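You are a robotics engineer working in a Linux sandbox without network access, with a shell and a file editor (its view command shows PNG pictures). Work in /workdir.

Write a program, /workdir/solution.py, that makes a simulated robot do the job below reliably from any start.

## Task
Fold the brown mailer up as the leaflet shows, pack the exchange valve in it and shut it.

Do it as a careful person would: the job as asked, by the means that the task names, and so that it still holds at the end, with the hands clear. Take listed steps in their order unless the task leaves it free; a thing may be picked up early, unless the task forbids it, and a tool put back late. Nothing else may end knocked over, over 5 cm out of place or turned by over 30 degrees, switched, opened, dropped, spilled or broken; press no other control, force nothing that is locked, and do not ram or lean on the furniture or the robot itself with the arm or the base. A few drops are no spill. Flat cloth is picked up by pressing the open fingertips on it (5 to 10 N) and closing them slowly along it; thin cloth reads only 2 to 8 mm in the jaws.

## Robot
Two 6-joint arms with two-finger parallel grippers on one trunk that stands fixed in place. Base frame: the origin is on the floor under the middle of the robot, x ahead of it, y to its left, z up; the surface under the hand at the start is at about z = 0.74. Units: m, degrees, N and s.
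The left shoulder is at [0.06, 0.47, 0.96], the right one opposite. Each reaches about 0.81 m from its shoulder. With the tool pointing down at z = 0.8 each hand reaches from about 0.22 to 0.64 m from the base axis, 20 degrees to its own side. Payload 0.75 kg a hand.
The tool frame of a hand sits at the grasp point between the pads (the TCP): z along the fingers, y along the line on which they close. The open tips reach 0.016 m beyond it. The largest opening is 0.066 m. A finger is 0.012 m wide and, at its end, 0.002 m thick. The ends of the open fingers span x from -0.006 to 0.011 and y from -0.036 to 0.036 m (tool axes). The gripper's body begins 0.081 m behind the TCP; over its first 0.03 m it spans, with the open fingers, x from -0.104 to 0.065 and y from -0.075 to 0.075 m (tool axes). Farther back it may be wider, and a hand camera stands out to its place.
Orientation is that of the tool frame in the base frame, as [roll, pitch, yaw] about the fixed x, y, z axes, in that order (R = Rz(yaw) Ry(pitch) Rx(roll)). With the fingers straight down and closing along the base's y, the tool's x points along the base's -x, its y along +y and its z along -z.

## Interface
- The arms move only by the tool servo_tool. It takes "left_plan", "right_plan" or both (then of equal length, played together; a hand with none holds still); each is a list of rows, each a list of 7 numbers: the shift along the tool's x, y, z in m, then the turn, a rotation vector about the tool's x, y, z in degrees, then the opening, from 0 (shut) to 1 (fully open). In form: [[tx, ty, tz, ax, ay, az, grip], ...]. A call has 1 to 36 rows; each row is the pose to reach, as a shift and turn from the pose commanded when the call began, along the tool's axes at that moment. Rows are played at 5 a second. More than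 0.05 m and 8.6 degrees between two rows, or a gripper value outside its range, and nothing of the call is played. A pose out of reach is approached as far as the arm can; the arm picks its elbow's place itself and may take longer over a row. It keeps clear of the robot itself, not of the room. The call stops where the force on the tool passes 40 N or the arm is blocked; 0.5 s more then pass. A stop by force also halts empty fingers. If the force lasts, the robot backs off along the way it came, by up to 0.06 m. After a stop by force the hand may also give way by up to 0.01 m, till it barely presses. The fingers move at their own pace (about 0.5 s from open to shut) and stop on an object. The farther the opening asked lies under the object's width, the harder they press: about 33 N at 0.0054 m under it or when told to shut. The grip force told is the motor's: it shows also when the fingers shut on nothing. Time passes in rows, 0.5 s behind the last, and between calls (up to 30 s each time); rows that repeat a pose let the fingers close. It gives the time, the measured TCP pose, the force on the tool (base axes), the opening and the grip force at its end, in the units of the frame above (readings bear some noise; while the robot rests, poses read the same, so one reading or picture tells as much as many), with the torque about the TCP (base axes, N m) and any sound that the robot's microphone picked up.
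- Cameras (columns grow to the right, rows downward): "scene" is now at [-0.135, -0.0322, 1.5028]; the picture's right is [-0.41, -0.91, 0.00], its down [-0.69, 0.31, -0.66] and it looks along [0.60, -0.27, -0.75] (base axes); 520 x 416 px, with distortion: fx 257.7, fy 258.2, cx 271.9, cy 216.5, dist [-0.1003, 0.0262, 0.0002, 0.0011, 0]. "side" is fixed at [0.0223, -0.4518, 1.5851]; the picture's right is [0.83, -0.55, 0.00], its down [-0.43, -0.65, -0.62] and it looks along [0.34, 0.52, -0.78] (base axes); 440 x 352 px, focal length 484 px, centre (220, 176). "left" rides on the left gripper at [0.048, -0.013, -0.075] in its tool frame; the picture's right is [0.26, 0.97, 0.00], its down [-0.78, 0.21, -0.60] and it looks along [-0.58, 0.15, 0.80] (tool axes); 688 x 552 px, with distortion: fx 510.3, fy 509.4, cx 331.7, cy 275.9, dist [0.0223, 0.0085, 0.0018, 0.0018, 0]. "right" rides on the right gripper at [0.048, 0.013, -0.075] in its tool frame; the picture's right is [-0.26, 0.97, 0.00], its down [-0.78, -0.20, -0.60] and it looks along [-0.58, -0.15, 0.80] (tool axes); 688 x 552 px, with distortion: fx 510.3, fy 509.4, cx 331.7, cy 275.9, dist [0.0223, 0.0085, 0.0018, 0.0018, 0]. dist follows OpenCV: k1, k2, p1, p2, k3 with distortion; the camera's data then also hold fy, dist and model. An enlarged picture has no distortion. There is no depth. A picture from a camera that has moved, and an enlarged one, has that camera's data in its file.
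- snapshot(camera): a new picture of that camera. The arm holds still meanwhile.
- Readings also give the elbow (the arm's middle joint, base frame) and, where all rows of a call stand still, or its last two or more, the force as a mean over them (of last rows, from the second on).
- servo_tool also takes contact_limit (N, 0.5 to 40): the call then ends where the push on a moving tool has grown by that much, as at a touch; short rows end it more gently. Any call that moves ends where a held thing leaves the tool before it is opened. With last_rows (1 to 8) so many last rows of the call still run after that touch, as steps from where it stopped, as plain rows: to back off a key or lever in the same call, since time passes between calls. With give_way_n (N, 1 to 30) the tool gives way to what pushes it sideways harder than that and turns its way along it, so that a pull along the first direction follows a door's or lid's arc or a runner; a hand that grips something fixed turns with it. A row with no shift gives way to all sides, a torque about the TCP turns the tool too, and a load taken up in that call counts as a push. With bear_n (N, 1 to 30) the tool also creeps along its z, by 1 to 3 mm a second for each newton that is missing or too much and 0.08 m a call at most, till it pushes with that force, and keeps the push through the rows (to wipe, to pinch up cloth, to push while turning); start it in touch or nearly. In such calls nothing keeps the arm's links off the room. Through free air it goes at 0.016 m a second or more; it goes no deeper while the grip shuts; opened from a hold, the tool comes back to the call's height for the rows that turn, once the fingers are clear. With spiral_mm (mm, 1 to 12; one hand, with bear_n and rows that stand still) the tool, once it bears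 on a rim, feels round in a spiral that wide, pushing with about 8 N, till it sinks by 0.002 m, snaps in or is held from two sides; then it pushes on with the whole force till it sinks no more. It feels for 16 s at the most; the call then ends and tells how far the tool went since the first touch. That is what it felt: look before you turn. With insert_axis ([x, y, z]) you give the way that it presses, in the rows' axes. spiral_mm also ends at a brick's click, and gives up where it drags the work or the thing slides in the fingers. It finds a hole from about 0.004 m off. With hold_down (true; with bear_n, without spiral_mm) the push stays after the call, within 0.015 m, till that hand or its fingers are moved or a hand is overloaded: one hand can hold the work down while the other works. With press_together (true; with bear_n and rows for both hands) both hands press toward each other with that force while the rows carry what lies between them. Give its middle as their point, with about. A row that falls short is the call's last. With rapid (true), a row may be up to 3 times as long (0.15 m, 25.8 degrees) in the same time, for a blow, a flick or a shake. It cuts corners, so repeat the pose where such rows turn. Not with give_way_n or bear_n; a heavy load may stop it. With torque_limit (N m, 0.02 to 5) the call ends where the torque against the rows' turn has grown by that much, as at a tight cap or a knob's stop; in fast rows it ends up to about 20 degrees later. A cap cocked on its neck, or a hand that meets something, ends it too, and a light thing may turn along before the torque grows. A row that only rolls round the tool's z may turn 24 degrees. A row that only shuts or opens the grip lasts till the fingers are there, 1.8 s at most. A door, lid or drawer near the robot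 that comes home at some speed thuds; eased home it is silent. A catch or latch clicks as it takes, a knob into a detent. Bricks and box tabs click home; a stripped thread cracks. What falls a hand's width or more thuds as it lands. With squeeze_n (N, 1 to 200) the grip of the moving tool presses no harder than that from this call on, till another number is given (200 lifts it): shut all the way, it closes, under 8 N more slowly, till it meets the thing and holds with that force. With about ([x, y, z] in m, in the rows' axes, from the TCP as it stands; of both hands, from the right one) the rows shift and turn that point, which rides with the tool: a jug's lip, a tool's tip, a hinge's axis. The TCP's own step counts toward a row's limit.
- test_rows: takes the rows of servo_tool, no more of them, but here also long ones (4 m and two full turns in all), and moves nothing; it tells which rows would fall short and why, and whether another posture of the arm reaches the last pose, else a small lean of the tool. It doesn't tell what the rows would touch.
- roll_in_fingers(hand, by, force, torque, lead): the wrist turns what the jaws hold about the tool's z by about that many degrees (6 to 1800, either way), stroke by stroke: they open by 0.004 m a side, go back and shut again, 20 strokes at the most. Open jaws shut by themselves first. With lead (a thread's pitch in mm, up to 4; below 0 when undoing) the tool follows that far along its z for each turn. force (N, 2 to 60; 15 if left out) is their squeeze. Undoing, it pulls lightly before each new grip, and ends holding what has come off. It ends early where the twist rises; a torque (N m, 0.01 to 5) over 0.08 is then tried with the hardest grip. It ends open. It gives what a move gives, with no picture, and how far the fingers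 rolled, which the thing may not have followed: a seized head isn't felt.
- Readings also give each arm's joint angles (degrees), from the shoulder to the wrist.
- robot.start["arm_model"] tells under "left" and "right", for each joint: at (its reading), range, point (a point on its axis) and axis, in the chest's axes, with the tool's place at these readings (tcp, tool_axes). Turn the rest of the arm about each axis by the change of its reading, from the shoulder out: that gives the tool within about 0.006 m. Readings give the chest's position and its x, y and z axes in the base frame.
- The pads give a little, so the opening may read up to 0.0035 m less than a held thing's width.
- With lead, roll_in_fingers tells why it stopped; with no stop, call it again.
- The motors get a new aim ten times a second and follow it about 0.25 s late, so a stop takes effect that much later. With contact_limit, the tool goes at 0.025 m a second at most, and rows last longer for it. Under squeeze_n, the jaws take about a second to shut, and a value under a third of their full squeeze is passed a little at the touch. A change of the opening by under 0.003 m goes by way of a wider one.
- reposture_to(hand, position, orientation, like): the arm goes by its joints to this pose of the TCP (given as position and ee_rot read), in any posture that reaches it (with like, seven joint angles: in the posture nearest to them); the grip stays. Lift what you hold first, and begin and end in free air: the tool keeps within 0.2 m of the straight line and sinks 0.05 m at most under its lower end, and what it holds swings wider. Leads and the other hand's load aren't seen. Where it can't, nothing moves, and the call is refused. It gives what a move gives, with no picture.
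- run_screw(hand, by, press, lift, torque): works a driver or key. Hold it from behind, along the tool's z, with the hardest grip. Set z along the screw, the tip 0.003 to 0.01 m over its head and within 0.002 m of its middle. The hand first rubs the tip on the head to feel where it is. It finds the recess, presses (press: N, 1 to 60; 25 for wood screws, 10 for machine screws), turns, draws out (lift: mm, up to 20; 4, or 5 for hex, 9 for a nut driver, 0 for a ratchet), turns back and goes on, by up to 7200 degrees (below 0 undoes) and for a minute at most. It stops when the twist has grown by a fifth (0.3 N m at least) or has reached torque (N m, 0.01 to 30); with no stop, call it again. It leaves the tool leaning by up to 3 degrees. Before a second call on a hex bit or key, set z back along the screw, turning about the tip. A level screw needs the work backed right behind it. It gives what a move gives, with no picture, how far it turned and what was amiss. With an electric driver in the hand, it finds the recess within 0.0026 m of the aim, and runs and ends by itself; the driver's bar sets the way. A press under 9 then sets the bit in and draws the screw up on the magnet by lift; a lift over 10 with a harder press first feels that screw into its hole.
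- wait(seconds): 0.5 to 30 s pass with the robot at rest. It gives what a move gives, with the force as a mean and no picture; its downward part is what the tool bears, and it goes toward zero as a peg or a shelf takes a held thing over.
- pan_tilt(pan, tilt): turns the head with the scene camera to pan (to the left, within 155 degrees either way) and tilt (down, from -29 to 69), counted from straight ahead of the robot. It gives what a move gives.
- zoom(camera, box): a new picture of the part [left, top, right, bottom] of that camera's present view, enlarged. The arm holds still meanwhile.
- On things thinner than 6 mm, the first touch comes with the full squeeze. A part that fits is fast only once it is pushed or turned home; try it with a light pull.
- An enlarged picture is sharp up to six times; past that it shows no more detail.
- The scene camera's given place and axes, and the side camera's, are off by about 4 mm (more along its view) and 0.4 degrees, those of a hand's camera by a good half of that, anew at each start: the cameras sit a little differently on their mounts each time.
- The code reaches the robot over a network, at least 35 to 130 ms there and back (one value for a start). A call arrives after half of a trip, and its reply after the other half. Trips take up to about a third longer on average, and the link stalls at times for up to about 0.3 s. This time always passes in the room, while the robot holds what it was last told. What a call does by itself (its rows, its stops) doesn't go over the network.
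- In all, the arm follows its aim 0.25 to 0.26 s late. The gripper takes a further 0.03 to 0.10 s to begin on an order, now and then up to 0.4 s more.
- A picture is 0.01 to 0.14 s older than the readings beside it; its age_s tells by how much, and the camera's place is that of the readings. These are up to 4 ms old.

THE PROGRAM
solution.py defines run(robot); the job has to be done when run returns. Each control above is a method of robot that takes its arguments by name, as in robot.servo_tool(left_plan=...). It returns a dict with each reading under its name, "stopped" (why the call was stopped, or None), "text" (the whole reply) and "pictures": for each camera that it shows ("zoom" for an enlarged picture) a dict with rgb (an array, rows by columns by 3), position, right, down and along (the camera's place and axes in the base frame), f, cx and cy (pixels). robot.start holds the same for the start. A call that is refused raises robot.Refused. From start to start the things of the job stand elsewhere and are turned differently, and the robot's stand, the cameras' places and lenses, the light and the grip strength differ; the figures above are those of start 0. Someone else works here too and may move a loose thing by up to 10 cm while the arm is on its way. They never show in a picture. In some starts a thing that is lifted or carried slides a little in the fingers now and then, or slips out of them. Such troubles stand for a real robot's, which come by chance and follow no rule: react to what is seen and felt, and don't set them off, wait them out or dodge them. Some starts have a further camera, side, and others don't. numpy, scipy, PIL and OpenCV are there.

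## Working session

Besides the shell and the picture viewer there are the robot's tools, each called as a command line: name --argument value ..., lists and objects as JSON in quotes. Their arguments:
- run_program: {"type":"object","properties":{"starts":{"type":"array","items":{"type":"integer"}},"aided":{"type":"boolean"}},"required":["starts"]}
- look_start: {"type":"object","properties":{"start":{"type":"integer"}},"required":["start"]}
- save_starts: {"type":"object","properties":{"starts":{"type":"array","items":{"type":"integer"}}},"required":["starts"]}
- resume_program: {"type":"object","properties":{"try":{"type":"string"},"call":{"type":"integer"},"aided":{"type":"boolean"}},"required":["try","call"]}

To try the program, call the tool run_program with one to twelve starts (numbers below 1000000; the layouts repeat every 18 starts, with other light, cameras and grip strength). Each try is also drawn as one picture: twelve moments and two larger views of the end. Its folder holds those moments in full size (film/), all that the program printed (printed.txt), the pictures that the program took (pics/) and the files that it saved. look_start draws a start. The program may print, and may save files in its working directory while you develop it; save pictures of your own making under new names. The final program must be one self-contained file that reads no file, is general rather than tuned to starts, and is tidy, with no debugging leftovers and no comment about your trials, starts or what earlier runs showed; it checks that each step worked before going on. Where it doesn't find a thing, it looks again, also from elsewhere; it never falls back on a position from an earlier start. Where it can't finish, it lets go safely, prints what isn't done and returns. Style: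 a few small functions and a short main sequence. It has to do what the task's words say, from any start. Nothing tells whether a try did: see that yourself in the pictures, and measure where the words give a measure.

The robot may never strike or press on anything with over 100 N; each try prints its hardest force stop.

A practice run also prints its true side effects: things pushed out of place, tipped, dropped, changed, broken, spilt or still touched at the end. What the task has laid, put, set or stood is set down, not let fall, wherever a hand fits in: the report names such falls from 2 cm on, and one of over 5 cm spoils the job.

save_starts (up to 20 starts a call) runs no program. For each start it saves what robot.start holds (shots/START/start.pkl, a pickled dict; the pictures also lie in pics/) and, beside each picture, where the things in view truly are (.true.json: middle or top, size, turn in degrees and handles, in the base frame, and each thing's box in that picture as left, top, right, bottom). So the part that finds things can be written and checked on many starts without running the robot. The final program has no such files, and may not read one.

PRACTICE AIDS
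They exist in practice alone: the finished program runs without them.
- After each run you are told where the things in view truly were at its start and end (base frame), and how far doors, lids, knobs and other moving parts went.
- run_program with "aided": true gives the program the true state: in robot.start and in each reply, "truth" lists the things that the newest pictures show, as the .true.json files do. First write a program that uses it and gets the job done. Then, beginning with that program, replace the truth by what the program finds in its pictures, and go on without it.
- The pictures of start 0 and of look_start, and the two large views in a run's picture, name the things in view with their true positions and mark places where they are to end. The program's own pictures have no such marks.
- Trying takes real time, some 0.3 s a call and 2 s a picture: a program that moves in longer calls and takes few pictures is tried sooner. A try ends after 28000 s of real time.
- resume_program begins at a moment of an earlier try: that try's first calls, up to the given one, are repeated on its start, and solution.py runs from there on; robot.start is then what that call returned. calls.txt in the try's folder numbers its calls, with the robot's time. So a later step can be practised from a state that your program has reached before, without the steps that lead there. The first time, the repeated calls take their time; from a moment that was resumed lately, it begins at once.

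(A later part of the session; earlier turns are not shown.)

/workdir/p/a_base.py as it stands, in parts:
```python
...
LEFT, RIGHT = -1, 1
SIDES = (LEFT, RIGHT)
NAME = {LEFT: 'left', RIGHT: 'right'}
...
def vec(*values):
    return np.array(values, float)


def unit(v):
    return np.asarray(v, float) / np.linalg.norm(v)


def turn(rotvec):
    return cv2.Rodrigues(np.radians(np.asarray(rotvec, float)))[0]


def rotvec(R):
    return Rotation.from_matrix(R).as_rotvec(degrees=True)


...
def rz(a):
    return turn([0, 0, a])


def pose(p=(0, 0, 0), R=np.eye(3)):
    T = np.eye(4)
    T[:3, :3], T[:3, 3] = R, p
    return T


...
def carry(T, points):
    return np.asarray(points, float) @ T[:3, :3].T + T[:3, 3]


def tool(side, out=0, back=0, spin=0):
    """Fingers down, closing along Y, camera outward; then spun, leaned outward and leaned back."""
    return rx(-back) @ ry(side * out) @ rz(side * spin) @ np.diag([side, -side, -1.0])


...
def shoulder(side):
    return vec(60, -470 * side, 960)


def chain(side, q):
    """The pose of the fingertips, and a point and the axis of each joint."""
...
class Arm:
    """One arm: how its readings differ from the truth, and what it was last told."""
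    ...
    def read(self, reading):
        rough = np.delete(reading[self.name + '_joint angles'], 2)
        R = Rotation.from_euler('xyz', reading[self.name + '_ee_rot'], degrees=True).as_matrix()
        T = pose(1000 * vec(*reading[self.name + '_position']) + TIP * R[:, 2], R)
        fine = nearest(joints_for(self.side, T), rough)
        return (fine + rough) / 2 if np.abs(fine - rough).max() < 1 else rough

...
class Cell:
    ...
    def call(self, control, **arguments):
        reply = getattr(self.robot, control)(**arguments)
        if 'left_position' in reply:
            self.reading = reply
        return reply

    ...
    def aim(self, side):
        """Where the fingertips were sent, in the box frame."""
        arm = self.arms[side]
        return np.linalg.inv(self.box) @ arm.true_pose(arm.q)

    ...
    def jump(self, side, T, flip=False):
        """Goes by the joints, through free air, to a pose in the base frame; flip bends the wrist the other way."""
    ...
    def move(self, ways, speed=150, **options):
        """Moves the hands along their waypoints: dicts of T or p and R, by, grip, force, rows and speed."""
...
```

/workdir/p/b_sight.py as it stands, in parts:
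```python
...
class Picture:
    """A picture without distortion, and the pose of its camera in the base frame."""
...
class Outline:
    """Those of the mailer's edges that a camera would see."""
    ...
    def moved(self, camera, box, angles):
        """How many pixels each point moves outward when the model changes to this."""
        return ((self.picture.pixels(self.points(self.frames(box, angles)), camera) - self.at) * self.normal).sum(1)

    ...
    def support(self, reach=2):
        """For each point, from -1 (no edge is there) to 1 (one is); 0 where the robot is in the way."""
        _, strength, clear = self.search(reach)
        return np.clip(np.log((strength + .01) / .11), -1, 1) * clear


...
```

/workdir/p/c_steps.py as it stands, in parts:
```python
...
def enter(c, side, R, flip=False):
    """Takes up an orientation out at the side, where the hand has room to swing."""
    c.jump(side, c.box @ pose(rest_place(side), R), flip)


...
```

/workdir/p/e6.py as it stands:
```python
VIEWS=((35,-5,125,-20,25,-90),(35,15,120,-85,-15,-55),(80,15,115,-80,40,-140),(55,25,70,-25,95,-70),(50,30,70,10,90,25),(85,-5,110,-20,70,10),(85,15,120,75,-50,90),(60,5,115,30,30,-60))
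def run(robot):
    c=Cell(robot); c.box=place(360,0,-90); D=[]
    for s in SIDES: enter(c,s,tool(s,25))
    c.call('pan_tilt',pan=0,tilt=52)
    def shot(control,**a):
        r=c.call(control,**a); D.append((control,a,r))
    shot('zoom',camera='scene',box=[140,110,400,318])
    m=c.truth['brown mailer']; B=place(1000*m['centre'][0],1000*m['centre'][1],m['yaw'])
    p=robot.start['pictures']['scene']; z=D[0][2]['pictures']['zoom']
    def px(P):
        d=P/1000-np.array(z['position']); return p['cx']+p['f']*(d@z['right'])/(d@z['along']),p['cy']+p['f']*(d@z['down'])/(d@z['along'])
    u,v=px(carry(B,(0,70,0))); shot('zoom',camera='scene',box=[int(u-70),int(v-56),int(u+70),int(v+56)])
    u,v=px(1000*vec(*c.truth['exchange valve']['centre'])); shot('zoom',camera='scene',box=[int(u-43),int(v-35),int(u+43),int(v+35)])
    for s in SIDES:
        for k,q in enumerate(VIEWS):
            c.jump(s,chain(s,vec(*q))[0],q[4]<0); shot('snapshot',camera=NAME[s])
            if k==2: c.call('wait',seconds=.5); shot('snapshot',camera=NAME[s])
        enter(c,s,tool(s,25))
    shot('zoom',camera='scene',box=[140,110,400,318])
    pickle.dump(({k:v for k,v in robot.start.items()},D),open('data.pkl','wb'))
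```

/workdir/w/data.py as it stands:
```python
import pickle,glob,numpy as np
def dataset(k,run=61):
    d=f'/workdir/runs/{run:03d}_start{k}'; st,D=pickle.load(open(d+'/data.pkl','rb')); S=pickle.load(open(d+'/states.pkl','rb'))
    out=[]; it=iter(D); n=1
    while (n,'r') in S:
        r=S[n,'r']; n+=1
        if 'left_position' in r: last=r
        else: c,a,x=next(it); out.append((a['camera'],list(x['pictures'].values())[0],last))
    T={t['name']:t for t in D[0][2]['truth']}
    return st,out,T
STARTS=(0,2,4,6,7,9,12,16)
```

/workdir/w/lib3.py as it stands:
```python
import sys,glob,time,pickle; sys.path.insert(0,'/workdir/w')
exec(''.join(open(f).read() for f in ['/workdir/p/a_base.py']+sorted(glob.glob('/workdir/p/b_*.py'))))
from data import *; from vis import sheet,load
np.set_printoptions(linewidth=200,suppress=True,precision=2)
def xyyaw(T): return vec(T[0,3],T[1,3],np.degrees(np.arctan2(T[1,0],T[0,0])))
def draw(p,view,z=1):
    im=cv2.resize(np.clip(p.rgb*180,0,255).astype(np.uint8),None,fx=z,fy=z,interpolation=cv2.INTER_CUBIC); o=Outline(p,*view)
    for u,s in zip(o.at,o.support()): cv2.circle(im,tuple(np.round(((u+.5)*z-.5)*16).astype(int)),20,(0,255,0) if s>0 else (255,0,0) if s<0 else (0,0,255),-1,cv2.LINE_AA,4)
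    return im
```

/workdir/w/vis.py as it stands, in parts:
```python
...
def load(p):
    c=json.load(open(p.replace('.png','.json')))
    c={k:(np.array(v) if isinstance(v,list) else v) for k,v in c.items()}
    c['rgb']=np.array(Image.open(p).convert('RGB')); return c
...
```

```bash
cd /workdir; cat > w/v4.py <<'E'
exec(open('/workdir/w/lib3.py').read())
BL=pickle.load(open('w/blank.pkl','rb'))
SP=vec(2,1,1,4,4,4,8,8,4,2.5,2.5,2.5,.25,.25,.25); R=(90,70,50,35,24,16,10,6,4,3,2,2); OUT={}
for k in STARTS:
  for s in SIDES:
    st,D,T=dataset(k); B=BL[k][0]
    arm=Arm(s,st); d=[(Picture(p),arm.read(r),r) for n,p,r in D if n==NAME[s]]; del d[2]
    M=[np.linalg.inv(chain(s,q)[0])@p.pose for p,q,_ in d]; P=[p for p,q,_ in d]
    model=lambda x:[(pose(x[6:9])@chain(s,d[i][1]+x[:6])[0]@M[i]@pose(x[9:12],turn(x[12:])),B,{}) for i in range(8)]
    x=fit(P,model,SP,R); L=[]; prev=Arm(s,st).q
    for p,v,(_,q,r),m in zip(P,model(x),d,M):
        mo=lambda y:[(v[0]@pose(y[:3],turn(y[3:])),B,{})]
        y=fit([p],mo,vec(9,9,9,3,3,3),(8,6,4,3,2,2,2)); C=mo(y)[0][0]; o=Outline(p,C,B,{})
        if len(o.at)>60:
            J=np.column_stack([o.moved(C@pose(e[:3],turn(e[3:])),B,{})/.1 for e in .1*np.eye(6)])[o.support()>0]
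            L.append(dict(q=q,M=m,C=C,I=J.T@J/.3**2/25,dir=np.sign(q-prev)))
        prev=q
    OUT[k,s]=L
pickle.dump(OUT,open('w/poses.pkl','wb'))
E
python w/v4.py; cat > w/v5.py <<'E'
exec(open('/workdir/w/lib3.py').read())
from scipy.optimize import least_squares
O=pickle.load(open('w/poses.pkl','rb')); SP=vec(2,1,1,4,4,4,8,8,4,2.5,2.5,2.5,.25,.25,.25)
def grav(s,q):
    T,points,axes=chain(s,q)
    masses=((1,.8,points[1:3].mean(0)),(2,.7,points[2:4].mean(0)),(5,.85,points[3]+75*T[:3,2]-10*T[:3,0]))
    return sum(np.cross(axes,at-points)[:,2]*-9.81e-3*kg*(np.arange(6)<=last) for last,kg,at in masses)
def cam(s,o,x,mode):
    q=o['q']; e=x[15:]; g=o.setdefault('g',grav(s,q)); dq=x[:6].copy(); base=pose(x[6:9])
    if mode=='flex': dq+=e*g*vec(0,.1,.1,1,1,3)
    if mode=='lash': dq+=e*np.tanh(g/.05)*.5
    if mode=='play': dq+=e*o['dir']*.5
    if mode=='gain': dq+=e*np.radians(q)*.5
    if mode=='tilt': base=base@pose(shoulder(s),turn([e[0],e[1],0]))@pose(-shoulder(s))
    T,P,A=chain(s,q+dq)
    if mode=='link': T=pose(e[0]*3*unit(P[2]-P[1])+e[1]*3*unit(P[3]-P[2])+e[2]*3*A[1])@T
    return base@T@o['M']@pose(x[9:12],turn(x[12:15]))
def res(x,s,L,mode):
    r=[]
    for o in L:
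        E=np.linalg.inv(o['C'])@cam(s,o,x,mode); r.append(np.linalg.cholesky(o['I']+1e-9*np.eye(6)).T@np.r_[E[:3,3],rotvec(E[:3,:3])])
    return np.r_[np.hstack(r),x[:15]/SP,x[15:]/2]
if __name__=='__main__':
  for mode in('none','flex','lash','play','gain','tilt','link'):
    S=[least_squares(res,np.zeros(21),args=(s,L,mode)) for (k,s),L in O.items()]
    print(mode,np.array([2*r.cost for r in S]).round().astype(int))
    if mode!='none': X=np.array([r.x[15:] for r in S]); print('    mean',X.mean(0),'sd',X.std(0),'4l',X[4])
E
python w/v5.py
```

```text
none [ 154  119  127   43 7642  487  278  300  123  129  894  246   70  174  511  350]
flex [ 139   84   60   28 5288  425  178  222   72   55  115  175   36  121  300  204]
    mean [-0.   -0.22 -0.12 -0.12 -0.18  0.01] sd [0.   0.48 2.92 0.4  0.49 0.65] 4l [ -0.    -1.05 -10.11  -0.03  -1.07   1.16]
lash [ 144  102  101   43 7358  442  217  281  108  123  481  222   50  144  398  337]
    mean [-0.    0.07 -0.13  0.02 -0.05 -0.06] sd [0.   0.42 0.44 0.08 0.23 0.27] 4l [ 0.    1.53 -1.22  0.03  0.37 -0.31]
play [ 126   61   83   21 2931   83   55   98   97   50  590  167   46  102  212  174]
    mean [ 0.01  0.06 -0.02 -0.08 -0.03 -0.03] sd [0.08 0.22 0.07 0.13 0.21 0.09] 4l [ 0.04  0.86 -0.12 -0.   -0.73 -0.09]
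gain [ 118   98   87   30 6459  388  195  158  109   57  654  132   59  156  329  245]
    mean [-0.2  -0.32 -0.17 -0.01 -0.16 -0.05] sd [0.39 0.75 0.68 0.09 0.3  0.12] 4l [-0.77  1.47  1.66  0.16  0.29 -0.17]
tilt [  48   57   43   41 7023  399  251  160   47   93  477  114   17   31  365  225]
    mean [0.05 0.03 0.   0.   0.   0.  ] sd [0.32 0.35 0.   0.   0.   0.  ] 4l [ 0.95 -0.14  0.    0.    0.    0.  ]
link [ 132   62   72   28 7500  389  255  245   71   95  550  165   29  145  436  249]
    mean [ 0.14  0.   -0.28  0.    0.    0.  ] sd [0.63 0.5  0.46 0.   0.   0.  ] 4l [ 0.08  1.05 -0.19  0.    0.    0.  ]
```

```bash
cd /workdir; cat > w/v6.py <<'E'
__name__='x'; exec(open('/workdir/w/v5.py').read())
for key in((4,-1),(9,-1),(16,-1),(4,1)):
    s=key[1]; L=O[key]; r=least_squares(res,np.zeros(21),args=(s,L,'none'),loss='cauchy',f_scale=2); print(key,r.x[:15])
    for o,c in zip(L,r.fun[:6*len(L)].reshape(-1,6)):
        A=cam(s,o,r.x,'none'); tip=np.linalg.inv(o['M'])[:3,3]; 
        # joint changes that explain the camera's error
        f=lambda d:(lambda E:np.r_[np.linalg.cholesky(o['I']).T@np.r_[E[:3,3],rotvec(E[:3,:3])],d/.5])(np.linalg.inv(o['C'])@cam(s,o,r.x+np.r_[d,np.zeros(15)],'none'))
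        print('  ',o['q'].round().astype(int),'chi',int(c@c),'tip err',(carry(o['C'],tip)-carry(A,tip)).round(1),'rot',rotvec(o['C'][:3,:3]@A[:3,:3].T).round(1),'dq',least_squares(f,np.zeros(6)).x.round(1),o['dir'].astype(int),o['g'][3:].round(1))
E
python w/v6.py
```

```text
(4, -1) [ 3.09 -0.27  0.65 -6.88 -3.89 -0.32 -1.41 -6.24 -3.95 -1.12 -1.74 -2.71 -0.4  -0.53 -0.19]
   [ 35  -5 125 -20  25 -90] chi 9286 tip err [-1.6 -4.1  4.6] rot [-0.3 -0.6  0.6] dq [ 0.8 -0.1 -0.7 -1.3  0.8  2.1] [-1 -1  1 -1 -1 -1] [ 0.   0.3 -0. ]
   [ 35  15 120 -86 -15 -54] chi 2543 tip err [-3.7  0.8  1.3] rot [0.7 0.1 1. ] dq [ 0.8 -0.8  0.8 -0.5  1.5  1.7] [ 1  1 -1 -1 -1  1] [-0.1  0.2 -0.1]
   [  80   15  115  -80   40 -140] chi 442 tip err [ 0.2 -0.1 -0.4] rot [0.3 0.  0.4] dq [ 0.1  0.1 -0.2  0.5  0.3 -0.3] [ 1  1 -1  1  1 -1] [ 0.3 -0.2  0.1]
   [ 55  25  71 -25  95 -70] chi 612 tip err [-0.5 -2.5  0.6] rot [ 0.1 -0.  -0.1] dq [ 0.2  0.2 -0.4  0.   0.1 -0. ] [-1  1 -1  1  1  1] [ 0.2 -0.1  0. ]
   [50 30 70 10 90 25] chi 68 tip err [0.6 0.5 2.4] rot [-0.   0.4 -0.2] dq [-0.2 -0.  -0.3  0.3  0.5 -0.5] [-1  1 -1  1 -1  1] [-0.1 -0.   0. ]
   [ 85  -5 110 -20  70  10] chi 19 tip err [-1.  -2.6  3.6] rot [0.5 0.2 0.3] dq [ 0.2  0.2 -0.6  0.2  0.7 -0. ] [ 1 -1  1 -1 -1 -1] [ 0.2  0.1 -0. ]
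   [ 85  15 120  75 -50  90] chi 10 tip err [-0.2 -2.2 -0.6] rot [ 0.3 -0.1  0.2] dq [ 0.1  0.3 -0.4  0.3 -0.1 -0.4] [ 1  1  1  1 -1  1] [0.3 0.4 0.1]
   [ 60   5 115  31  30 -61] chi 9238 tip err [-1.4 -8.4 10.4] rot [-0.3 -0.3 -0.5] dq [ 0.5 -0.2 -0.8  0.2  0.   0.1] [-1 -1 -1 -1  1 -1] [-0.2  0.3 -0. ]
(9, -1) [ 0.62  0.03 -0.   -3.09 -1.04  2.25 -4.18 -2.46 -3.55 -0.27  3.68  2.2   0.08 -0.02 -0.  ]
   [ 35  -5 125 -20  25 -90] chi 3386 tip err [ 3.5 -2.3  2.6] rot [-0.1 -0.   0. ] dq [-0.   0.4 -0.9  0.3  0.3 -0.3] [-1 -1  1 -1 -1 -1] [ 0.   0.3 -0. ]
   [ 35  15 120 -86 -15 -54] chi 91 tip err [ 0.7 -0.4  0.8] rot [0.4 0.4 0.3] dq [ 0.1 -0.2  0.2 -0.2  0.3  0.7] [ 1  1 -1 -1 -1  1] [-0.2  0.2 -0.1]
   [  80   15  115  -80   40 -140] chi 1 tip err [ 0.  -0.3 -0.2] rot [ 0.1 -0.   0.1] dq [ 0.   0.1 -0.1  0.1  0.1 -0.1] [ 1  1 -1  1  1 -1] [ 0.3 -0.2  0.1]
   [ 55  25  70 -25  95 -70] chi 530 tip err [ 1.3 -0.9  0.2] rot [ 0.  -0.1 -0. ] dq [-0.   0.2 -0.3 -0.1 -0.  -0.1] [-1  1 -1  1  1  1] [ 0.2 -0.1  0. ]
   [50 30 70 10 90 25] chi 2 tip err [ 0.1 -0.3  0.2] rot [0.1 0.  0. ] dq [ 0.   0.1 -0.2 -0.   0.1  0. ] [-1  1 -1  1 -1  1] [-0.1 -0.   0. ]
   [ 85  -5 110 -20  70  10] chi 7 tip err [-0.4  0.3  1.1] rot [ 0.1  0.1 -0.1] dq [ 0.1 -0.1 -0.   0.   0.1 -0. ] [ 1 -1  1 -1 -1 -1] [ 0.2  0.1 -0. ]
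   [ 85  15 120  75 -50  90] chi 11 tip err [ 0.3 -0.9  0.4] rot [0.1 0.1 0.1] dq [ 0.   0.1 -0.2  0.2  0.  -0.2] [ 1  1  1  1 -1  1] [0.3 0.4 0.1]
(16, -1) [ 0.7   0.04  0.2  -1.25 -1.75 -4.37  0.84 -2.73  2.02 -1.1   0.68  2.46 -0.02 -0.19 -0.09]
   [ 35  -5 125 -20  25 -90] chi 14 tip err [-0.3  0.9 -0.6] rot [-0.2  0.   0.1] dq [-0.1 -0.1  0.3  0.1 -0.3 -0. ] [-1 -1  1 -1 -1 -1] [ 0.   0.3 -0. ]
   [ 35  15 120 -84 -15 -56] chi 240 tip err [-0.1  0.7 -0.9] rot [ 0. -0. -0.] dq [-0.1  0.1  0.  -0.  -0.1 -0.2] [ 1  1 -1 -1 -1  1] [-0.1  0.2 -0.1]
   [  80   14  115  -80   40 -140] chi 4 tip err [-0.2  0.  -0.6] rot [ 0.  -0.1  0. ] dq [ 0.1  0.1 -0.  -0.2  0.1  0.2] [ 1 -1 -1  1  1 -1] [ 0.3 -0.2  0.1]
   [ 55  25  70 -25  95 -70] chi 592 tip err [ 0.5  1.2 -0.7] rot [-0.  -0.3 -0.2] dq [-0.  -0.1  0.4 -0.2 -0.4 -0. ] [-1  1 -1  1  1  1] [ 0.2 -0.1  0. ]
   [50 30 70 10 90 25] chi 5 tip err [-0.6  0.1 -0.7] rot [-0.  -0.2 -0. ] dq [ 0.1 -0.1  0.2 -0.1 -0.2  0.1] [-1  1 -1  1 -1  1] [-0.1 -0.   0. ]
   [ 85  -5 110 -20  70  10] chi 368 tip err [-2.8  0.2 -0.2] rot [-0.1  0.   0. ] dq [ 0.4 -0.1  0.   0.1  0.2  0.3] [ 1 -1  1 -1 -1 -1] [ 0.2  0.1 -0. ]
   [ 85  15 120  75 -50  90] chi 10 tip err [-0.9  0.6  0. ] rot [-0.1 -0.1 -0.1] dq [ 0.1 -0.1  0.2 -0.1 -0.1  0.1] [-1  1  1  1 -1  1] [0.3 0.4 0.1]
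(4, 1) [-0.08  0.13 -0.22 -0.83  0.28 -0.83 -2.16 -2.37 -0.62  1.68  0.51  2.12  0.03  0.06  0.02]
   [ 35  -5 125 -20  25 -90] chi 71 tip err [-0.4 -0.1 -0.5] rot [ 0.1  0.2 -0.3] dq [ 0.   0.  -0.   0.1  0.1  0.3] [-1 -1  1 -1 -1 -1] [ 0.   0.3 -0. ]
   [ 35  15 120 -84 -15 -56] chi 270 tip err [-1.3  0.5 -0.1] rot [-0.1 -0.   0. ] dq [ 0.2 -0.1  0.1 -0.   0.2  0. ] [ 1  1 -1 -1 -1  1] [-0.1  0.2 -0.1]
   [  80   15  115  -80   40 -140] chi 7 tip err [0.2 1.4 1. ] rot [-0.2  0.2 -0.2] dq [ 0.   0.  -0.2  0.4  0.1 -0.4] [ 1 -1 -1  1  1 -1] [ 0.3 -0.2  0.1]
   [ 55  25  70 -25  95 -70] chi 307 tip err [ 0.9 -0.9 -0. ] rot [-0.2  0.1  0.1] dq [-0.1  0.   0.  -0.1  0.  -0.2] [-1  1 -1  1  1  1] [ 0.2 -0.1  0. ]
   [50 30 70 10 90 25] chi 311 tip err [ 0.  -1.9 -0.4] rot [ 0.  -0.1  0.1] dq [-0.1 -0.3  0.5 -0.1 -0.2 -0.2] [-1  1 -1  1 -1  1] [-0.1 -0.   0. ]
   [ 85  -5 110 -20  70  10] chi 142 tip err [ 0.  -0.1  0.4] rot [ 0.1  0.3 -0. ] dq [-0.1 -0.1 -0.   0.3 -0.  -0.2] [ 1 -1  1 -1 -1 -1] [ 0.2  0.1 -0. ]
   [ 85  15 120  74 -50  90] chi 70 tip err [0.5 1.1 0.7] rot [-0.1  0.1 -0. ] dq [-0.1  0.  -0.2  0.1  0.2 -0.2] [ 1  1  1  1 -1  1] [0.3 0.4 0.1]
   [ 60   5 115  30  30 -60] chi 129 tip err [-0.6  0.3  0.5] rot [ 0.1 -0.1 -0.1] dq [ 0.  -0.1  0.   0.  -0.1  0.1] [-1 -1 -1 -1  1 -1] [-0.2  0.3 -0. ]
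```

```bash
cd /workdir; ls runs/00[67]*/; cat > w/v7.py <<'E'
__name__='x'; exec(open('/workdir/w/v5.py').read())
BL=pickle.load(open('w/blank.pkl','rb'))
def old(run,s):
    L=[]
    for o in pickle.load(open(run+'/cal.pkl','rb')):
        if o['h']!=NAME[s] or o['s']<250: continue
        r,c=o['r'],o['c']; q=Arm(s,r).q; C=pose(1000*c['position'],Rotation.from_matrix(np.c_[c['right'],c['down'],c['along']]).as_matrix())
        L.append(dict(q=q,M=np.linalg.inv(chain(s,q)[0])@C,C=pose(C[:3,3]+o['x'][:3],turn(o['x'][3:])@C[:3,:3]),new=0))
    return L
for k,s in((4,LEFT),(9,LEFT),(4,RIGHT)):
    L=old('runs/006_start%d'%k,s)+[dict(o,new=1) for o in O[k,s][:7]]
    def cam2(o,x,mode):
        q=o['q']; g=o.setdefault('g',grav(s,q)); e=x[18:]; dq=x[:6].copy()
        if 'flex' in mode: dq+=e[:6]*g*vec(0,.1,.1,1,1,3)
        if 'sin' in mode: dq+=e[6:12]*np.sin(np.radians(q))+e[12:18]*np.cos(np.radians(q))
        T,P,A=chain(s,q+dq); base=pose(x[6:9])
        if 'tilt' in mode: base=base@pose(shoulder(s),turn([e[18],e[19],0]))@pose(-shoulder(s))
        if 'bend' in mode:
            for j,(p,ax) in enumerate(((P[1],np.cross(A[0],A[1])),(P[2],np.cross(A[1],P[2]-P[1])),(P[2],P[2]-P[1]),(P[3],np.cross(A[2],A[3])),(P[3],np.cross(A[3],A[4])),(P[3],np.cross(A[4],A[5])))):
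                base=base@pose(p,turn(unit(ax)*e[20+j]))@pose(-p)
        if 'link' in mode: T=pose(e[26]*3*unit(P[2]-P[1])+e[27]*3*unit(P[3]-P[2])+e[28]*3*A[1])@T
        if 'tool' in mode: T=T@pose((0,0,0),turn([e[29],e[30],0]))
        W=pose((340,80,740))@pose((*x[15:17],0),rz(x[17]))@pose((-340,-80,-740)) if o['new'] else np.eye(4)
        return W@base@T@o['M']@pose(x[9:12],turn(x[12:15]))
    def res2(x,mode):
        r=[]
        for o in L:
            E=np.linalg.inv(o['C'])@cam2(o,x,mode); r+=[(carry(E,(0,0,230))-(0,0,230))/.4,rotvec(E[:3,:3])/.15]
        return np.r_[np.hstack(r),x[:15]/SP,x[15:18]/(8,8,1),x[18:]/1.5]
    for mode in('','flex','sin','tilt','bend','link','tool'):
        r=least_squares(res2,np.zeros(49),args=(mode,),loss='soft_l1',max_nfev=12); e=r.fun[:6*len(L)].reshape(-1,6)
        print(k,s,mode,int(2*r.cost),'old %.1f new %.1f'%(np.sqrt((e[:-7]**2).mean()),np.sqrt((e[-7:]**2).mean())),r.x[:9].round(1),r.x[18:][abs(r.x[18:])>1e-4].round(1))
        if not mode: print('    new',np.sqrt((e[-7:]**2).mean(1)).round(1),'q range',np.array([o['q'] for o in L[:-7]]).min(0).round(),np.array([o['q'] for o in L[:-7]]).max(0).round())
E
python w/v7.py
```

```text
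runs/006_start4/:
cal.pkl
calls.txt
film.png
log.pkl
printed.txt
solution.py

runs/006_start9/:
cal.pkl
calls.txt
film.png
log.pkl
printed.txt
solution.py

runs/007_start11/:
calls.txt
film.png
log.pkl
printed.txt
solution.py

runs/007_start4/:
calls.txt
film.png
log.pkl
printed.txt
solution.py
4 -1  490 old 2.2 new 3.8 [ 3.2 -0.   0.3 -6.5 -3.9 -0.2 -1.2 -0.4  0.1] []
    new [3.3 5.6 4.2 1.5 2.6 3.1 4.7] q range [  34.   13.   48.  -38.   18. -159.] [ 65.  47. 115.  44.  92. 156.]
4 -1 flex 225 old 1.0 new 4.0 [  1.8  -0.3   0.1  -6.3  -3.8  -1.4 -12.7  -6.4   0.1] [ 0.3  0.3  0.1 -0.1  0.1]
4 -1 sin 432 old 2.0 new 3.9 [ 2.4  0.   0.3 -7.4 -3.5 -0.  -1.8 -1.   0.3] [ 0.6 -0.2  0.3  0.3 -0.7 -0.1  0.5 -0.2  0.5  0.9 -0.1 -0. ]
4 -1 tilt 504 old 2.2 new 4.8 [ 3.4 -0.1  0.4 -6.2 -3.9 -0.1 -0.8  0.  -0.2] [ 0.3 -0.5]
4 -1 bend 648 old 2.6 new 5.8 [ 2.   0.1  0.1 -4.9 -3.7 -0.1 -0.5  0.  -0.2] [ 2.3  0.2 -1.2 -0.7  0.3  0.3]
4 -1 link 278 old 1.4 new 4.0 [ 2.5  0.   0.3 -6.4 -4.  -0.7 -4.4 -3.1  0.4] [-0.  -0.7 -0.8]
4 -1 tool 477 old 2.2 new 3.7 [ 3.2  0.   0.3 -6.5 -3.8 -0.1 -1.5 -0.4  0.1] [0.3 0.1]
9 -1  174 old 1.2 new 1.7 [ 0.6  0.7 -0.6 -2.9 -1.1  2.3 -5.6 -3.9  1.1] []
    new [1.2 3.3 0.9 0.8 1.4 2.1 0.4] q range [  20.   -8.   20.  -25.   20. -152.] [ 68.  58. 141. 104. 101. 157.]
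9 -1 flex 176 old 1.2 new 1.7 [ 0.6  0.5 -0.5 -2.9 -1.1  2.3 -5.3 -4.   1.1] [ 0.1  0.2  0.1  0.1 -0.2]
9 -1 sin 161 old 1.1 new 1.5 [ 0.6  0.9 -0.6 -3.1 -1.1  2.3 -5.9 -3.5  0.7] [-0.2 -0.3 -0.   0.1 -0.1 -0.1  0.1 -0.1  0.2  0.1 -0.  -0.1]
9 -1 tilt 95 old 0.7 new 1.4 [ 0.8  0.6 -0.5 -2.8 -1.1  2.6 -4.9 -3.1  1.3] [ 0.2 -0.3]
9 -1 bend 132 old 1.0 new 1.5 [ 0.8  0.7 -0.5 -2.9 -1.1  2.6 -5.1 -3.6  0.9] [ 0.2 -0.1  0.1  0.2  0.1  0. ]
9 -1 link 174 old 1.1 new 1.8 [ 0.7  0.6 -0.5 -3.  -1.1  2.1 -2.  -3.  -0.1] [-0.3 -0.5 -0.8]
9 -1 tool 176 old 1.2 new 1.7 [ 0.6  0.7 -0.6 -2.9 -1.1  2.6 -5.6 -3.9  1.2] [0.4 0.2]
4 1  96 old 0.7 new 1.2 [ 0.5  0.2 -0.3 -0.9  0.3 -0.   1.5 -0.1  0.7] []
    new [1.2 0.3 1.6 1.6 1.3 1.  1.1] q range [  38.    8.   17.  -33.   18. -116.] [ 67.  57. 114.  51. 103. 152.]
4 1 flex 88 old 0.7 new 1.1 [ 0.5  0.2 -0.4 -0.9  0.2 -1.4  1.8 -0.3  1.4] [0.  0.4 0.1 0.3 0.3]
4 1 sin 147 old 0.8 new 2.5 [-0.2  0.2 -0.5 -0.9  0.2 -0.4  0.3  0.  -0.4] [ 0.3  0.3 -0.1 -0.   0.1  0.   0.5  0.2 -0.1  0.1  0.1 -0. ]
4 1 tilt 66 old 0.5 new 1.1 [ 0.3  0.1 -0.3 -1.   0.3 -1.   0.5  0.4  1.4] [-0.1  0.3]
4 1 bend 73 old 0.6 new 1.1 [ 0.3  0.3 -0.3 -1.   0.3 -0.8  1.1  0.   1. ] [-0.  -0.   0.2 -0.   0.   0. ]
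4 1 link 85 old 0.7 new 1.2 [ 0.5  0.3 -0.3 -0.9  0.3 -0.8  1.4  0.5  0.6] [-0.  -0.1 -0.3]
4 1 tool 87 old 0.7 new 1.2 [ 0.5  0.2 -0.3 -0.9  0.3 -0.8  1.6 -0.2  0.8] [-0.1 -0. ]
```

```bash
cd /workdir; python - <<'E'
s=open('p/e6.py').read()
a=s.index("    for s in SIDES:\n        for k,q in enumerate(VIEWS)"); b=s.index("    shot('zoom',camera='scene',box=[140,110,400,318])\n    pickle")
s=s[:a]+"""    s=LEFT
    for q in VIEWS[:7]+VIEWS[5::-1]:
        c.jump(s,chain(s,vec(*q))[0],q[4]<0); shot('snapshot',camera=NAME[s])
        c.call('wait',seconds=1); shot('snapshot',camera=NAME[s])
        T=c.aim(s); c.move({s:[dict(T=T@pose((10,10,-15),turn((4,-4,5)))),dict(T=T,speed=40),dict(rows=3)]}); shot('snapshot',camera=NAME[s])
    enter(c,s,tool(s,25))
"""+s[b:]
open('p/e7.py','w').write(s)
E
./mk p/e7.py
```

```text
(no output)
```

run_program --starts '[4]' --aided true

```text
start 4: the program ran to its end; ended at 87 s after 86 calls; force stops 0; side effects: none; picture: runs/062_start4/film.png
truly, at the start (base frame, m): brown mailer middle [0.32, 0.021, 0.741], turned -83.0 degrees; exchange valve middle [0.491, -0.175, 0.763], turned 6.0 degrees; brown mailer inside top [0.324, 0.021, 0.743], turned -83.0 degrees; brown mailer right wall top middle [0.339, -0.138, 0.741], turned to 0.0 degrees (shut 90.0, open 0.0); brown mailer right inner wall middle [0.342, -0.17, 0.741], turned to 0.0 degrees (shut 90.0, open 0.0); brown mailer right outer wall middle [0.335, -0.106, 0.741], turned to -0.0 degrees (shut 90.0, open 0.0); brown mailer right front ear middle [0.248, -0.109, 0.741], turned to -0.0 degrees (shut 90.0, open 0.0); brown mailer left outer wall middle [0.306, 0.148, 0.741], turned to -0.0 degrees (shut 90.0, open 0.0); brown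 mailer left back ear middle [0.393, 0.151, 0.741], turned to 0.0 degrees (shut 90.0, open 0.0); brown mailer left wall top middle [0.302, 0.18, 0.741], turned to 0.0 degrees (shut 90.0, open 0.0); brown mailer right back ear middle [0.42, -0.09, 0.741], turned to 0.0 degrees (shut 90.0, open 0.0); brown mailer left inner wall middle [0.299, 0.211, 0.741], turned to 0.0 degrees (shut 90.0, open 0.0); brown mailer left front ear middle [0.221, 0.131, 0.741], turned to -0.0 degrees (shut 90.0, open 0.0); brown mailer back wall middle [0.408, 0.031, 0.741], turned to -0.0 degrees (shut 90.0, open 0.0); brown mailer front wall middle [0.233, 0.011, 0.741], turned to 0.0 degrees (shut 90.0, open 0.0); brown mailer left lid wing middle [0.483, 0.148, 0.741], turned to 0.0 degrees (shut 90.0, open 0.0)
truly, at the end (base frame, m): brown mailer middle [0.32, 0.021, 0.741], turned -83.0 degrees; exchange valve middle [0.491, -0.175, 0.763], turned 6.0 degrees; brown mailer inside top [0.324, 0.021, 0.743], turned -83.0 degrees; brown mailer left inner wall middle [0.299, 0.211, 0.741], turned to 0.0 degrees (shut 90.0, open 0.0); brown mailer left wall top middle [0.302, 0.18, 0.741], turned to 0.0 degrees (shut 90.0, open 0.0); brown mailer right inner wall middle [0.342, -0.17, 0.741], turned to 0.0 degrees (shut 90.0, open 0.0); brown mailer left outer wall middle [0.306, 0.148, 0.741], turned to -0.0 degrees (shut 90.0, open 0.0); brown mailer left back ear middle [0.393, 0.151, 0.741], turned to 0.0 degrees (shut 90.0, open 0.0); brown mailer right wall top middle [0.339, -0.138, 0.741], turned to 0.0 degrees (shut 90.0, open 0.0); brown mailer right outer wall middle [0.335, -0.106, 0.741], turned to -0.0 degrees (shut 90.0, open 0.0); brown mailer left front ear middle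 [0.221, 0.131, 0.741], turned to -0.0 degrees (shut 90.0, open 0.0); brown mailer left lid wing middle [0.483, 0.148, 0.741], turned to 0.0 degrees (shut 90.0, open 0.0); brown mailer right front ear middle [0.248, -0.109, 0.741], turned to -0.0 degrees (shut 90.0, open 0.0); brown mailer right back ear middle [0.42, -0.09, 0.741], turned to 0.0 degrees (shut 90.0, open 0.0); brown mailer back wall middle [0.408, 0.031, 0.741], turned to -0.0 degrees (shut 90.0, open 0.0); brown mailer right lid wing middle [0.507, -0.067, 0.741], turned to 0.0 degrees (shut 90.0, open 0.0)
truly, parts that move: brown mailer right wall top turns from 90 (shut) to 0 (open) degrees: 0 at the start, 0 to 0 on the way, 0 at the end; brown mailer right inner wall turns from 90 (shut) to 0 (open) degrees: 0 at the start, 0 to 0 on the way, 0 at the end; brown mailer right outer wall turns from 90 (shut) to 0 (open) degrees: -0 at the start, -0 to -0 on the way, -0 at the end; brown mailer right front ear turns from 90 (shut) to 0 (open) degrees: -0 at the start, -0 to -0 on the way, -0 at the end; brown mailer left outer wall turns from 90 (shut) to 0 (open) degrees: -0 at the start, -0 to -0 on the way, -0 at the end; brown mailer left back ear turns from 90 (shut) to 0 (open) degrees: 0 at the start, 0 to 0 on the way, 0 at the end; brown mailer left wall top turns from 90 (shut) to 0 (open) degrees: 0 at the start, 0 to 0 on the way, 0 at the end; brown mailer right back ear turns from 90 (shut) to 0 (open) degrees: 0 at the start, 0 to 0 on the way, 0 at the end
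```

```bash
cd /workdir; cat > w/v8.py <<'E'
exec(open('/workdir/w/lib3.py').read())
BL=pickle.load(open('w/blank.pkl','rb')); k,s=4,LEFT
SP=vec(2,1,1,4,4,4,8,8,4,2.5,2.5,2.5,.25,.25,.25); R=(90,70,50,35,24,16,10,6,4,3,2,2)
st,D,T=dataset(k,62); B=BL[k][0]
arm=Arm(s,st); d=[(Picture(p),arm.read(r),p['age_s']) for n,p,r in D if n==NAME[s]]
M=[np.linalg.inv(chain(s,q)[0])@p.pose for p,q,_ in d]; P=[p for p,q,_ in d]
model=lambda x:[(pose(x[6:9])@chain(s,d[i][1]+x[:6])[0]@M[i]@pose(x[9:12],turn(x[12:])),B,{}) for i in range(len(P))]
x=fit(P,model,SP,R); print(x); L=[]
for i,(p,v,(_,q,age),m) in enumerate(zip(P,model(x),d,M)):
    mo=lambda y:[(v[0]@pose(y[:3],turn(y[3:])),B,{})]
    y=fit([p],mo,vec(9,9,9,3,3,3),(8,6,4,3,2,2,2)); C=mo(y)[0][0]; tip=np.linalg.inv(m)[:3,3]; o=Outline(p,C,B,{})
    J=np.column_stack([o.moved(C@pose(e[:3],turn(e[3:])),B,{})/.1 for e in .1*np.eye(6)])[o.support()>0]
    L.append(dict(q=q,M=m,C=C,I=J.T@J/.3**2/25))
    print(('\n%s'%q.round().astype(int)).ljust(34) if i%3==0 else '|',(carry(C,tip)-carry(v[0],tip)).round(1),rotvec(C[:3,:3]@v[0][:3,:3].T).round(1),end=' ')
pickle.dump(L,open('w/poses62.pkl','wb'))
E
python w/v8.py
```

```text
[ 2.63  0.34 -0.04 -6.08 -3.7  -1.21 -4.77 -6.7   2.69  1.24 -0.97  0.07 -0.15 -0.21 -0.12]

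[ 35  -5 125 -20  25 -90]         [-3.4 -0.5 -1.1] [-0.3 -0.5  0.1] | [-3.1 -0.5 -1.1] [-0.2 -0.6 -0. ] | [-3.3 -0.6 -0.9] [-0.2 -0.6 -0. ] 
[ 35  15 120 -85 -15 -54]         [-2.9  2.2 -5.2] [ 1.4  1.3 -0.2] | [-2.3  1.2 -0.7] [-0.3 -0.8  0.3] | [-2.3  1.  -0.5] [-0.3 -0.8  0.3] 
[  80   14  115  -80   40 -140]   [-1.6  0.3 -1.5] [-0.3  0.1 -0.1] | [-0.8  0.5 -1.2] [-0.1 -0.3 -0.1] | [-0.9  0.5 -1.2] [-0.  -0.3 -0. ] 
[ 55  25  70 -25  95 -70]         [-1.6  0.  -1.3] [-0.  -0.6 -0.1] | [-2.1  0.1 -1.4] [-0.1 -0.5  0.1] | [-2.   0.1 -1.4] [-0.1 -0.5  0.1] 
[50 30 70 10 90 25]               [-0.8 -0.4 -1. ] [ 0.1 -0.3 -0. ] | [-0.9 -0.5 -1.1] [ 0.1 -0.3  0.1] | [-0.7 -0.6 -1.4] [ 0.1 -0.3  0.1] 
[ 85  -5 110 -20  70  10]         [-3.   0.  -2.1] [-0.  -0.1  0.3] | [-2.1  0.7 -1.5] [-0.1 -0.3  0. ] | [-1.9  0.4 -1.6] [-0.1 -0.3  0. ] 
[ 85  15 120  74 -50  91]         [-1.9  1.1 -0.3] [-0.3 -0.3 -0.2] | [-1.1  1.6 -1.1] [-0.1 -0.3 -0. ] | [-1.3  1.5 -1.4] [-0.  -0.4  0. ] 
[ 85  -5 110 -20  70  10]         [-2.3  0.6 -1.7] [-0.2 -0.3  0. ] | [-2.2  0.9 -1.7] [-0.1 -0.3  0. ] | [-1.6  0.6 -1.3] [-0.1 -0.3  0. ] 
[50 30 70 10 90 25]               [-0.7  0.3 -1.4] [ 0.2 -0.4  0. ] | [-0.8 -0.5 -1.1] [ 0.1 -0.3  0.1] | [-1.  -0.4 -1.2] [ 0.1 -0.3  0.1] 
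[ 55  25  70 -25  95 -70]         [-2.4 -0.3 -2. ] [-0.1 -0.4  0.2] | [-2.2 -0.2 -1.4] [-0.1 -0.5  0.1] | [-2.3  0.2 -1.7] [-0.1 -0.5  0.1] 
[  80   15  115  -80   40 -139]   [-0.8  0.5 -0.8] [-0.1 -0.2  0.2] | [-1.1  0.4 -0.8] [-0.  -0.3 -0. ] | [-0.8  0.3 -0.9] [-0.  -0.3 -0. ] 
[ 35  15 120 -86 -15 -55]         [-3.   2.2 -2.1] [ 0.3 -0.6  0.1] | [-2.2  1.  -0.5] [-0.3 -0.8  0.3] | [-2.   0.9 -0.5] [-0.3 -0.8  0.3] 
[ 35  -5 125 -19  25 -91]         [-5.6 -4.1 -5. ] [-0.5  0.5 -1.6] | [-3.4 -0.7 -1.1] [-0.2 -0.6 -0. ] | [-3.  -0.5 -1. ] [-0.2 -0.6 -0. ] 
```

```bash
cd /workdir; cat > w/v9.py <<'E'
__name__='x'; exec(open('/workdir/w/v5.py').read())
L=[o for i,o in enumerate(pickle.load(open('w/poses62.pkl','rb'))) if i%3]; s=LEFT
for mode in('none','tilt','flex','gain','link'):
    r=least_squares(res,np.zeros(21),args=(s,L,mode),x_scale='jac'); print(mode,int(2*r.cost),r.x)
    if mode=='tilt':
      for o in L[:14:2]:
        A=cam(s,o,r.x,mode); tip=np.linalg.inv(o['M'])[:3,3]; print('   ',(carry(o['C'],tip)-carry(A,tip)).round(1),rotvec(o['C'][:3,:3]@A[:3,:3].T).round(1),o['M'][:3,3])
st,D,T=dataset(4,62); print(st['arm_model']['left']); print(st['chest position'],st['chest axes'])
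E
python w/v9.py
```

```text
none 2867 [ 2.49  0.2  -0.01 -6.06 -3.7  -1.02 -5.8  -7.55  1.35  0.77 -0.71  0.25 -0.14 -0.26  0.22  0.    0.    0.    0.    0.    0.  ]
tilt 1446 [ 2.67  0.75 -0.13 -6.01 -3.7  -0.87 -6.34 -6.26 -0.82  0.96 -0.93  0.18 -0.18 -0.32  0.08 -0.25 -0.68  0.    0.    0.    0.  ]
    [-1.5 -0.5 -0.1] [-0.  -0.2 -0.1] [ 47.35 -12.65 -90.1 ]
    [-1.4  1.1  0.5] [-0.1 -0.5  0.2] [ 47.89 -12.87 -90.27]
    [0.4 0.3 0.9] [-0.1  0.2 -0.1] [ 47.61 -12.69 -90.22]
    [ 0.4  0.2 -0.2] [0. 0. 0.] [ 47.23 -12.25 -90.35]
    [0.7 0.1 0.5] [ 0.1  0.2 -0. ] [ 47.07 -12.64 -90.4 ]
    [0.6 1.1 1.6] [-0.1  0.3 -0. ] [ 47.54 -12.59 -89.95]
    [0.6 1.3 1.2] [-0.1  0.2 -0. ] [ 47.42 -12.59 -90.36]
flex 1288 [ 2.38 -0.28 -0.42 -6.13 -3.65 -1.26 -5.71 -9.67 -5.87  1.75  0.99 -4.01 -0.15 -0.24  0.08 -0.    0.18  1.84 -0.6  -1.01 -1.02]
gain 1789 [ 2.65 -0.48  1.53 -6.12 -3.65 -1.39 -4.7  -9.46 -1.98  1.71  0.34 -1.53 -0.01 -0.27 -0.05 -0.42 -0.1  -0.99  0.06 -0.55 -0.17]
link 1606 [ 2.53  0.47 -0.42 -6.27 -3.76 -1.03 -0.99 -8.94 -3.04  0.76  0.57 -3.22 -0.15 -0.31  0.04 -0.55 -1.73 -1.04  0.    0.    0.  ]
{'at': [51.84, 16.48, 0.0, 72.95, 0.07, 91.91, 51.48], 'range': [[-175.0, 175.0], [-104.0, 70.0], [0.0, 0.0], [2.0, 178.0], [-175.0, 175.0], [-105.0, 126.0], [-175.0, 175.0]], 'point': [[0.06, 0.47, -0.0481], [0.06, 0.47, 0.0], [0.06, 0.47, 0.0], [0.1479, 0.3582, 0.2708], [0.2714, 0.2009, 0.2727], [0.3332, 0.1223, 0.2737], [0.3316, 0.1241, 0.169]], 'axis': [[0.0, 0.0, -1.0], [0.7863, 0.6178, 0.0], [0.0, 0.0, 0.0], [0.7863, 0.6178, 0.0], [-0.6178, 0.7863, -0.0099], [0.7863, 0.6178, -0.0012], [0.0154, -0.0177, 0.9997]], 'slides': [False, False, False, False, False, False, False], 'tcp': [0.3302, 0.1258, 0.074], 'tool_axes': [[-0.9999, 0.0055, 0.0147], [0.0057, 0.9998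, 0.0176], [-0.0146, 0.0177, -0.9997]]}
[0.0, 0.0001, 0.9601] [[1.0, 0.0, 0.0], [0.0, 1.0, 0.0], [0.0, 0.0, 1.0]]
```

```bash
cd /workdir; python - <<'E'
s=open('w/v7.py').read()
s=s.replace("for k,s in((4,LEFT),(9,LEFT),(4,RIGHT)):","for k,s in((4,LEFT),(9,LEFT),(4,RIGHT),(9,RIGHT)):")
s=s.replace("[dict(o,new=1) for o in O[k,s][:7]]","([dict(o,new=1) for o in pickle.load(open('w/poses62.pkl','rb'))[2:21:3]] if (k,s)==(4,LEFT) else [])")
a=s.index("    for mode in('','flex'")
s=s[:a]+'''    for mode in('','tilt','tilt flex','tilt sin','tilt bend','tilt link','tilt tool','flex','link'):
        x=np.zeros(49); w=1
        for it in range(5):
            r=res2(x,mode); J=np.column_stack([(res2(x+d,mode)-r)/.01 for d in .01*np.eye(49)]); w=np.ones(len(r))
            if it>1: w[:6*len(L)]=1/np.sqrt(1+(r[:6*len(L)]/2)**2)
            x=x-np.linalg.lstsq(J*w[:,None],r*w,rcond=None)[0]
        e=res2(x,mode)[:6*len(L)].reshape(-1,6); n=np.array([o['new'] for o in L])>0
        print(k,s,mode,'old %.2f new %.2f'%(abs(e[~n]).mean(),abs(e[n]).mean() if n.any() else 0),x[:9].round(1),x[18:][abs(x[18:])>1e-4].round(1))
'''
open('w/v7.py','w').write(s)
E
python w/v7.py
```

```text
4 -1  old 0.78 new 1.03 [  1.7   0.2  -0.2  -6.2  -3.8  -1.5 -13.4  -5.1   0.7] []
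4 -1 tilt old 0.74 new 0.81 [  1.9   0.3  -0.1  -6.1  -3.8  -1.3 -12.3  -4.4   0.3] [ 0.  -0.3]
4 -1 tilt flex old 0.68 new 0.74 [  1.9  -0.3  -0.   -6.1  -3.7  -1.3 -11.7  -5.8  -1.5] [ 0.5  0.6  0.1 -0.2  0.1  0.  -0.3]
4 -1 tilt sin old 0.67 new 0.67 [  2.3   0.2   0.1  -6.1  -3.9  -1.3 -11.8  -5.6  -1.2] [-0.5 -0.1  0.  -0.  -0.  -0.  -0.1 -0.1  0.2  0.1  0.2  0.   0.1 -0.2]
4 -1 tilt bend old 0.70 new 0.78 [  1.9   0.3  -0.1  -6.1  -3.8  -1.3 -11.8  -4.1   0.3] [ 0.  -0.2  0.2 -0.1 -0.  -0.   0.  -0. ]
4 -1 tilt link old 0.69 new 0.69 [  1.9   0.2  -0.1  -6.1  -3.8  -1.3 -10.9  -5.6  -1.4] [ 0.1 -0.2  0.  -0.6 -0.4]
4 -1 tilt tool old 0.74 new 0.81 [  1.9   0.3  -0.1  -6.1  -3.8  -1.3 -12.3  -4.4   0.3] [ 0.  -0.3  0.  -0.1]
4 -1 flex old 0.76 new 0.83 [  1.7  -0.4  -0.   -6.2  -3.7  -1.5 -12.6  -6.6  -1.7] [ 0.5  0.5  0.1 -0.3 -0.1]
4 -1 link old 0.73 new 0.78 [  1.7   0.2  -0.1  -6.2  -3.8  -1.5 -10.8  -6.3  -1.8] [-0.  -0.7 -0.6]
9 -1  old 0.90 new 0.00 [ 0.6  0.7 -0.6 -2.9 -1.1  2.3 -5.8 -3.6  1.3] []
9 -1 tilt old 0.52 new 0.00 [ 0.8  0.6 -0.5 -2.8 -1.1  2.5 -5.1 -3.3  1. ] [ 0.3 -0.3]
9 -1 tilt flex old 0.50 new 0.00 [ 0.8  0.3 -0.4 -2.8 -1.1  2.6 -4.6 -3.6  0.4] [ 0.2 -0.  -0.1 -0.   0.2  0.3 -0.3]
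9 -1 tilt sin old 0.47 new 0.00 [ 1.2  0.2 -0.5 -2.8 -1.1  2.5 -5.4 -3.1  0.3] [-0.4  0.  -0.1  0.1 -0.  -0.1 -0.1  0.4  0.1  0.  -0.  -0.1  0.4 -0.2]
9 -1 tilt bend old 0.51 new 0.00 [ 0.8  0.7 -0.5 -2.8 -1.1  2.6 -4.9 -3.2  1. ] [ 0.2 -0.3 -0.  -0.  -0.1  0.2  0.1  0.1]
9 -1 tilt link old 0.51 new 0.00 [ 0.8  0.6 -0.5 -2.8 -1.1  2.5 -4.  -4.3  0.3] [ 0.3 -0.3 -0.3 -0.3 -0.1]
9 -1 tilt tool old 0.52 new 0.00 [ 0.8  0.6 -0.5 -2.8 -1.1  2.5 -5.1 -3.4  1. ] [ 0.3 -0.3  0.1  0.2]
9 -1 flex old 0.86 new 0.00 [ 0.6  0.6 -0.7 -2.9 -1.2  2.3 -5.5 -3.8  1.5] [0.1 0.5 0.1 0.3 0. ]
9 -1 link old 0.81 new 0.00 [ 0.5  0.7 -0.6 -3.  -1.1  2.3 -3.9 -4.5  0.5] [-0.4 -0.4 -0.5]
4 1  old 0.50 new 0.00 [ 0.4  0.2 -0.3 -0.9  0.3 -0.9  1.2  0.3  0.5] []
4 1 tilt old 0.40 new 0.00 [ 0.3  0.1 -0.3 -1.   0.2 -1.1  0.2  0.9  1.3] [0.  0.3]
4 1 tilt flex old 0.39 new 0.00 [ 0.3 -0.1 -0.2 -1.   0.3 -1.1  0.5  1.2  0.8] [ 0.2  0.1  0.1 -0.   0.3  0.   0.3]
4 1 tilt sin old 0.36 new 0.00 [ 0.4  0.  -0.2 -0.8  0.1 -1.1  0.   0.8  1.1] [-0.2 -0.1 -0.1 -0.1  0.   0.   0.1  0.1  0.1 -0.3  0.1 -0.  -0.1  0.4]
4 1 tilt bend old 0.36 new 0.00 [ 0.2  0.1 -0.3 -1.   0.2 -1.   0.7  0.4  1.5] [-0.   0.3  0.1  0.   0.2  0.1  0.   0. ]
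4 1 tilt link old 0.37 new 0.00 [ 0.3 -0.1 -0.2 -1.   0.2 -1.1  1.5  2.2  0.4] [-0.1  0.4 -0.2 -0.4  0.2]
4 1 tilt tool old 0.40 new 0.00 [ 0.3  0.1 -0.3 -1.   0.2 -1.1  0.2  0.9  1.3] [ 0.   0.3 -0.   0. ]
4 1 flex old 0.48 new 0.00 [ 0.4 -0.1 -0.  -0.9  0.4 -1.   1.5  0.8  0.1] [ 0.2 -0.3  0.3 -0.   0.7]
4 1 link old 0.49 new 0.00 [ 0.4  0.2 -0.3 -0.9  0.3 -0.9  1.4  2.1 -0.2] [-0.2 -0.3 -0.4]
9 1  old 0.60 new 0.00 [ 0.6 -0.   0.  -0.6  0.   2.2  3.8 -0.9  1.2] []
9 1 tilt old 0.45 new 0.00 [ 0.3 -0.4  0.  -0.7  0.   1.9  1.2  0.5  1.7] [-0.2  0.4]
9 1 tilt flex old 0.42 new 0.00 [ 0.3  0.  -0.1 -0.7  0.   1.9  0.9  0.1  2.3] [-0.2  0.1  0.2  0.1  0.5 -0.   0.3]
9 1 tilt sin old 0.37 new 0.00 [ 0.8 -0.5 -0.2 -1.  -0.1  1.9  0.9  0.   2. ] [-0.6 -0.2 -0.1  0.  -0.1  0.   0.1  0.3  0.2  0.2  0.1 -0.  -0.4  0.6]
9 1 tilt bend old 0.45 new 0.00 [ 0.3 -0.4  0.  -0.7  0.   1.9  1.2  0.5  1.7] [-0.2  0.4  0.1 -0.   0.1 -0.  -0.   0. ]
9 1 tilt link old 0.41 new 0.00 [ 0.4 -0.6  0.  -0.7  0.   1.9  2.6  3.8  1. ] [-0.4  0.5 -0.6 -0.6 -0.2]
9 1 tilt tool old 0.45 new 0.00 [ 0.3 -0.4  0.  -0.7  0.   1.9  1.3  0.4  1.7] [-0.2  0.4 -0.1 -0.2]
9 1 flex old 0.53 new 0.00 [ 0.6  0.1  0.1 -0.6  0.   2.2  3.6 -1.2  2.2] [-0.1 -0.3  0.4  0.2  0.7]
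9 1 link old 0.54 new 0.00 [ 0.7  0.  -0.  -0.6  0.   2.2  3.1  2.3  0.9] [-0.5 -0.4 -0.8]
```

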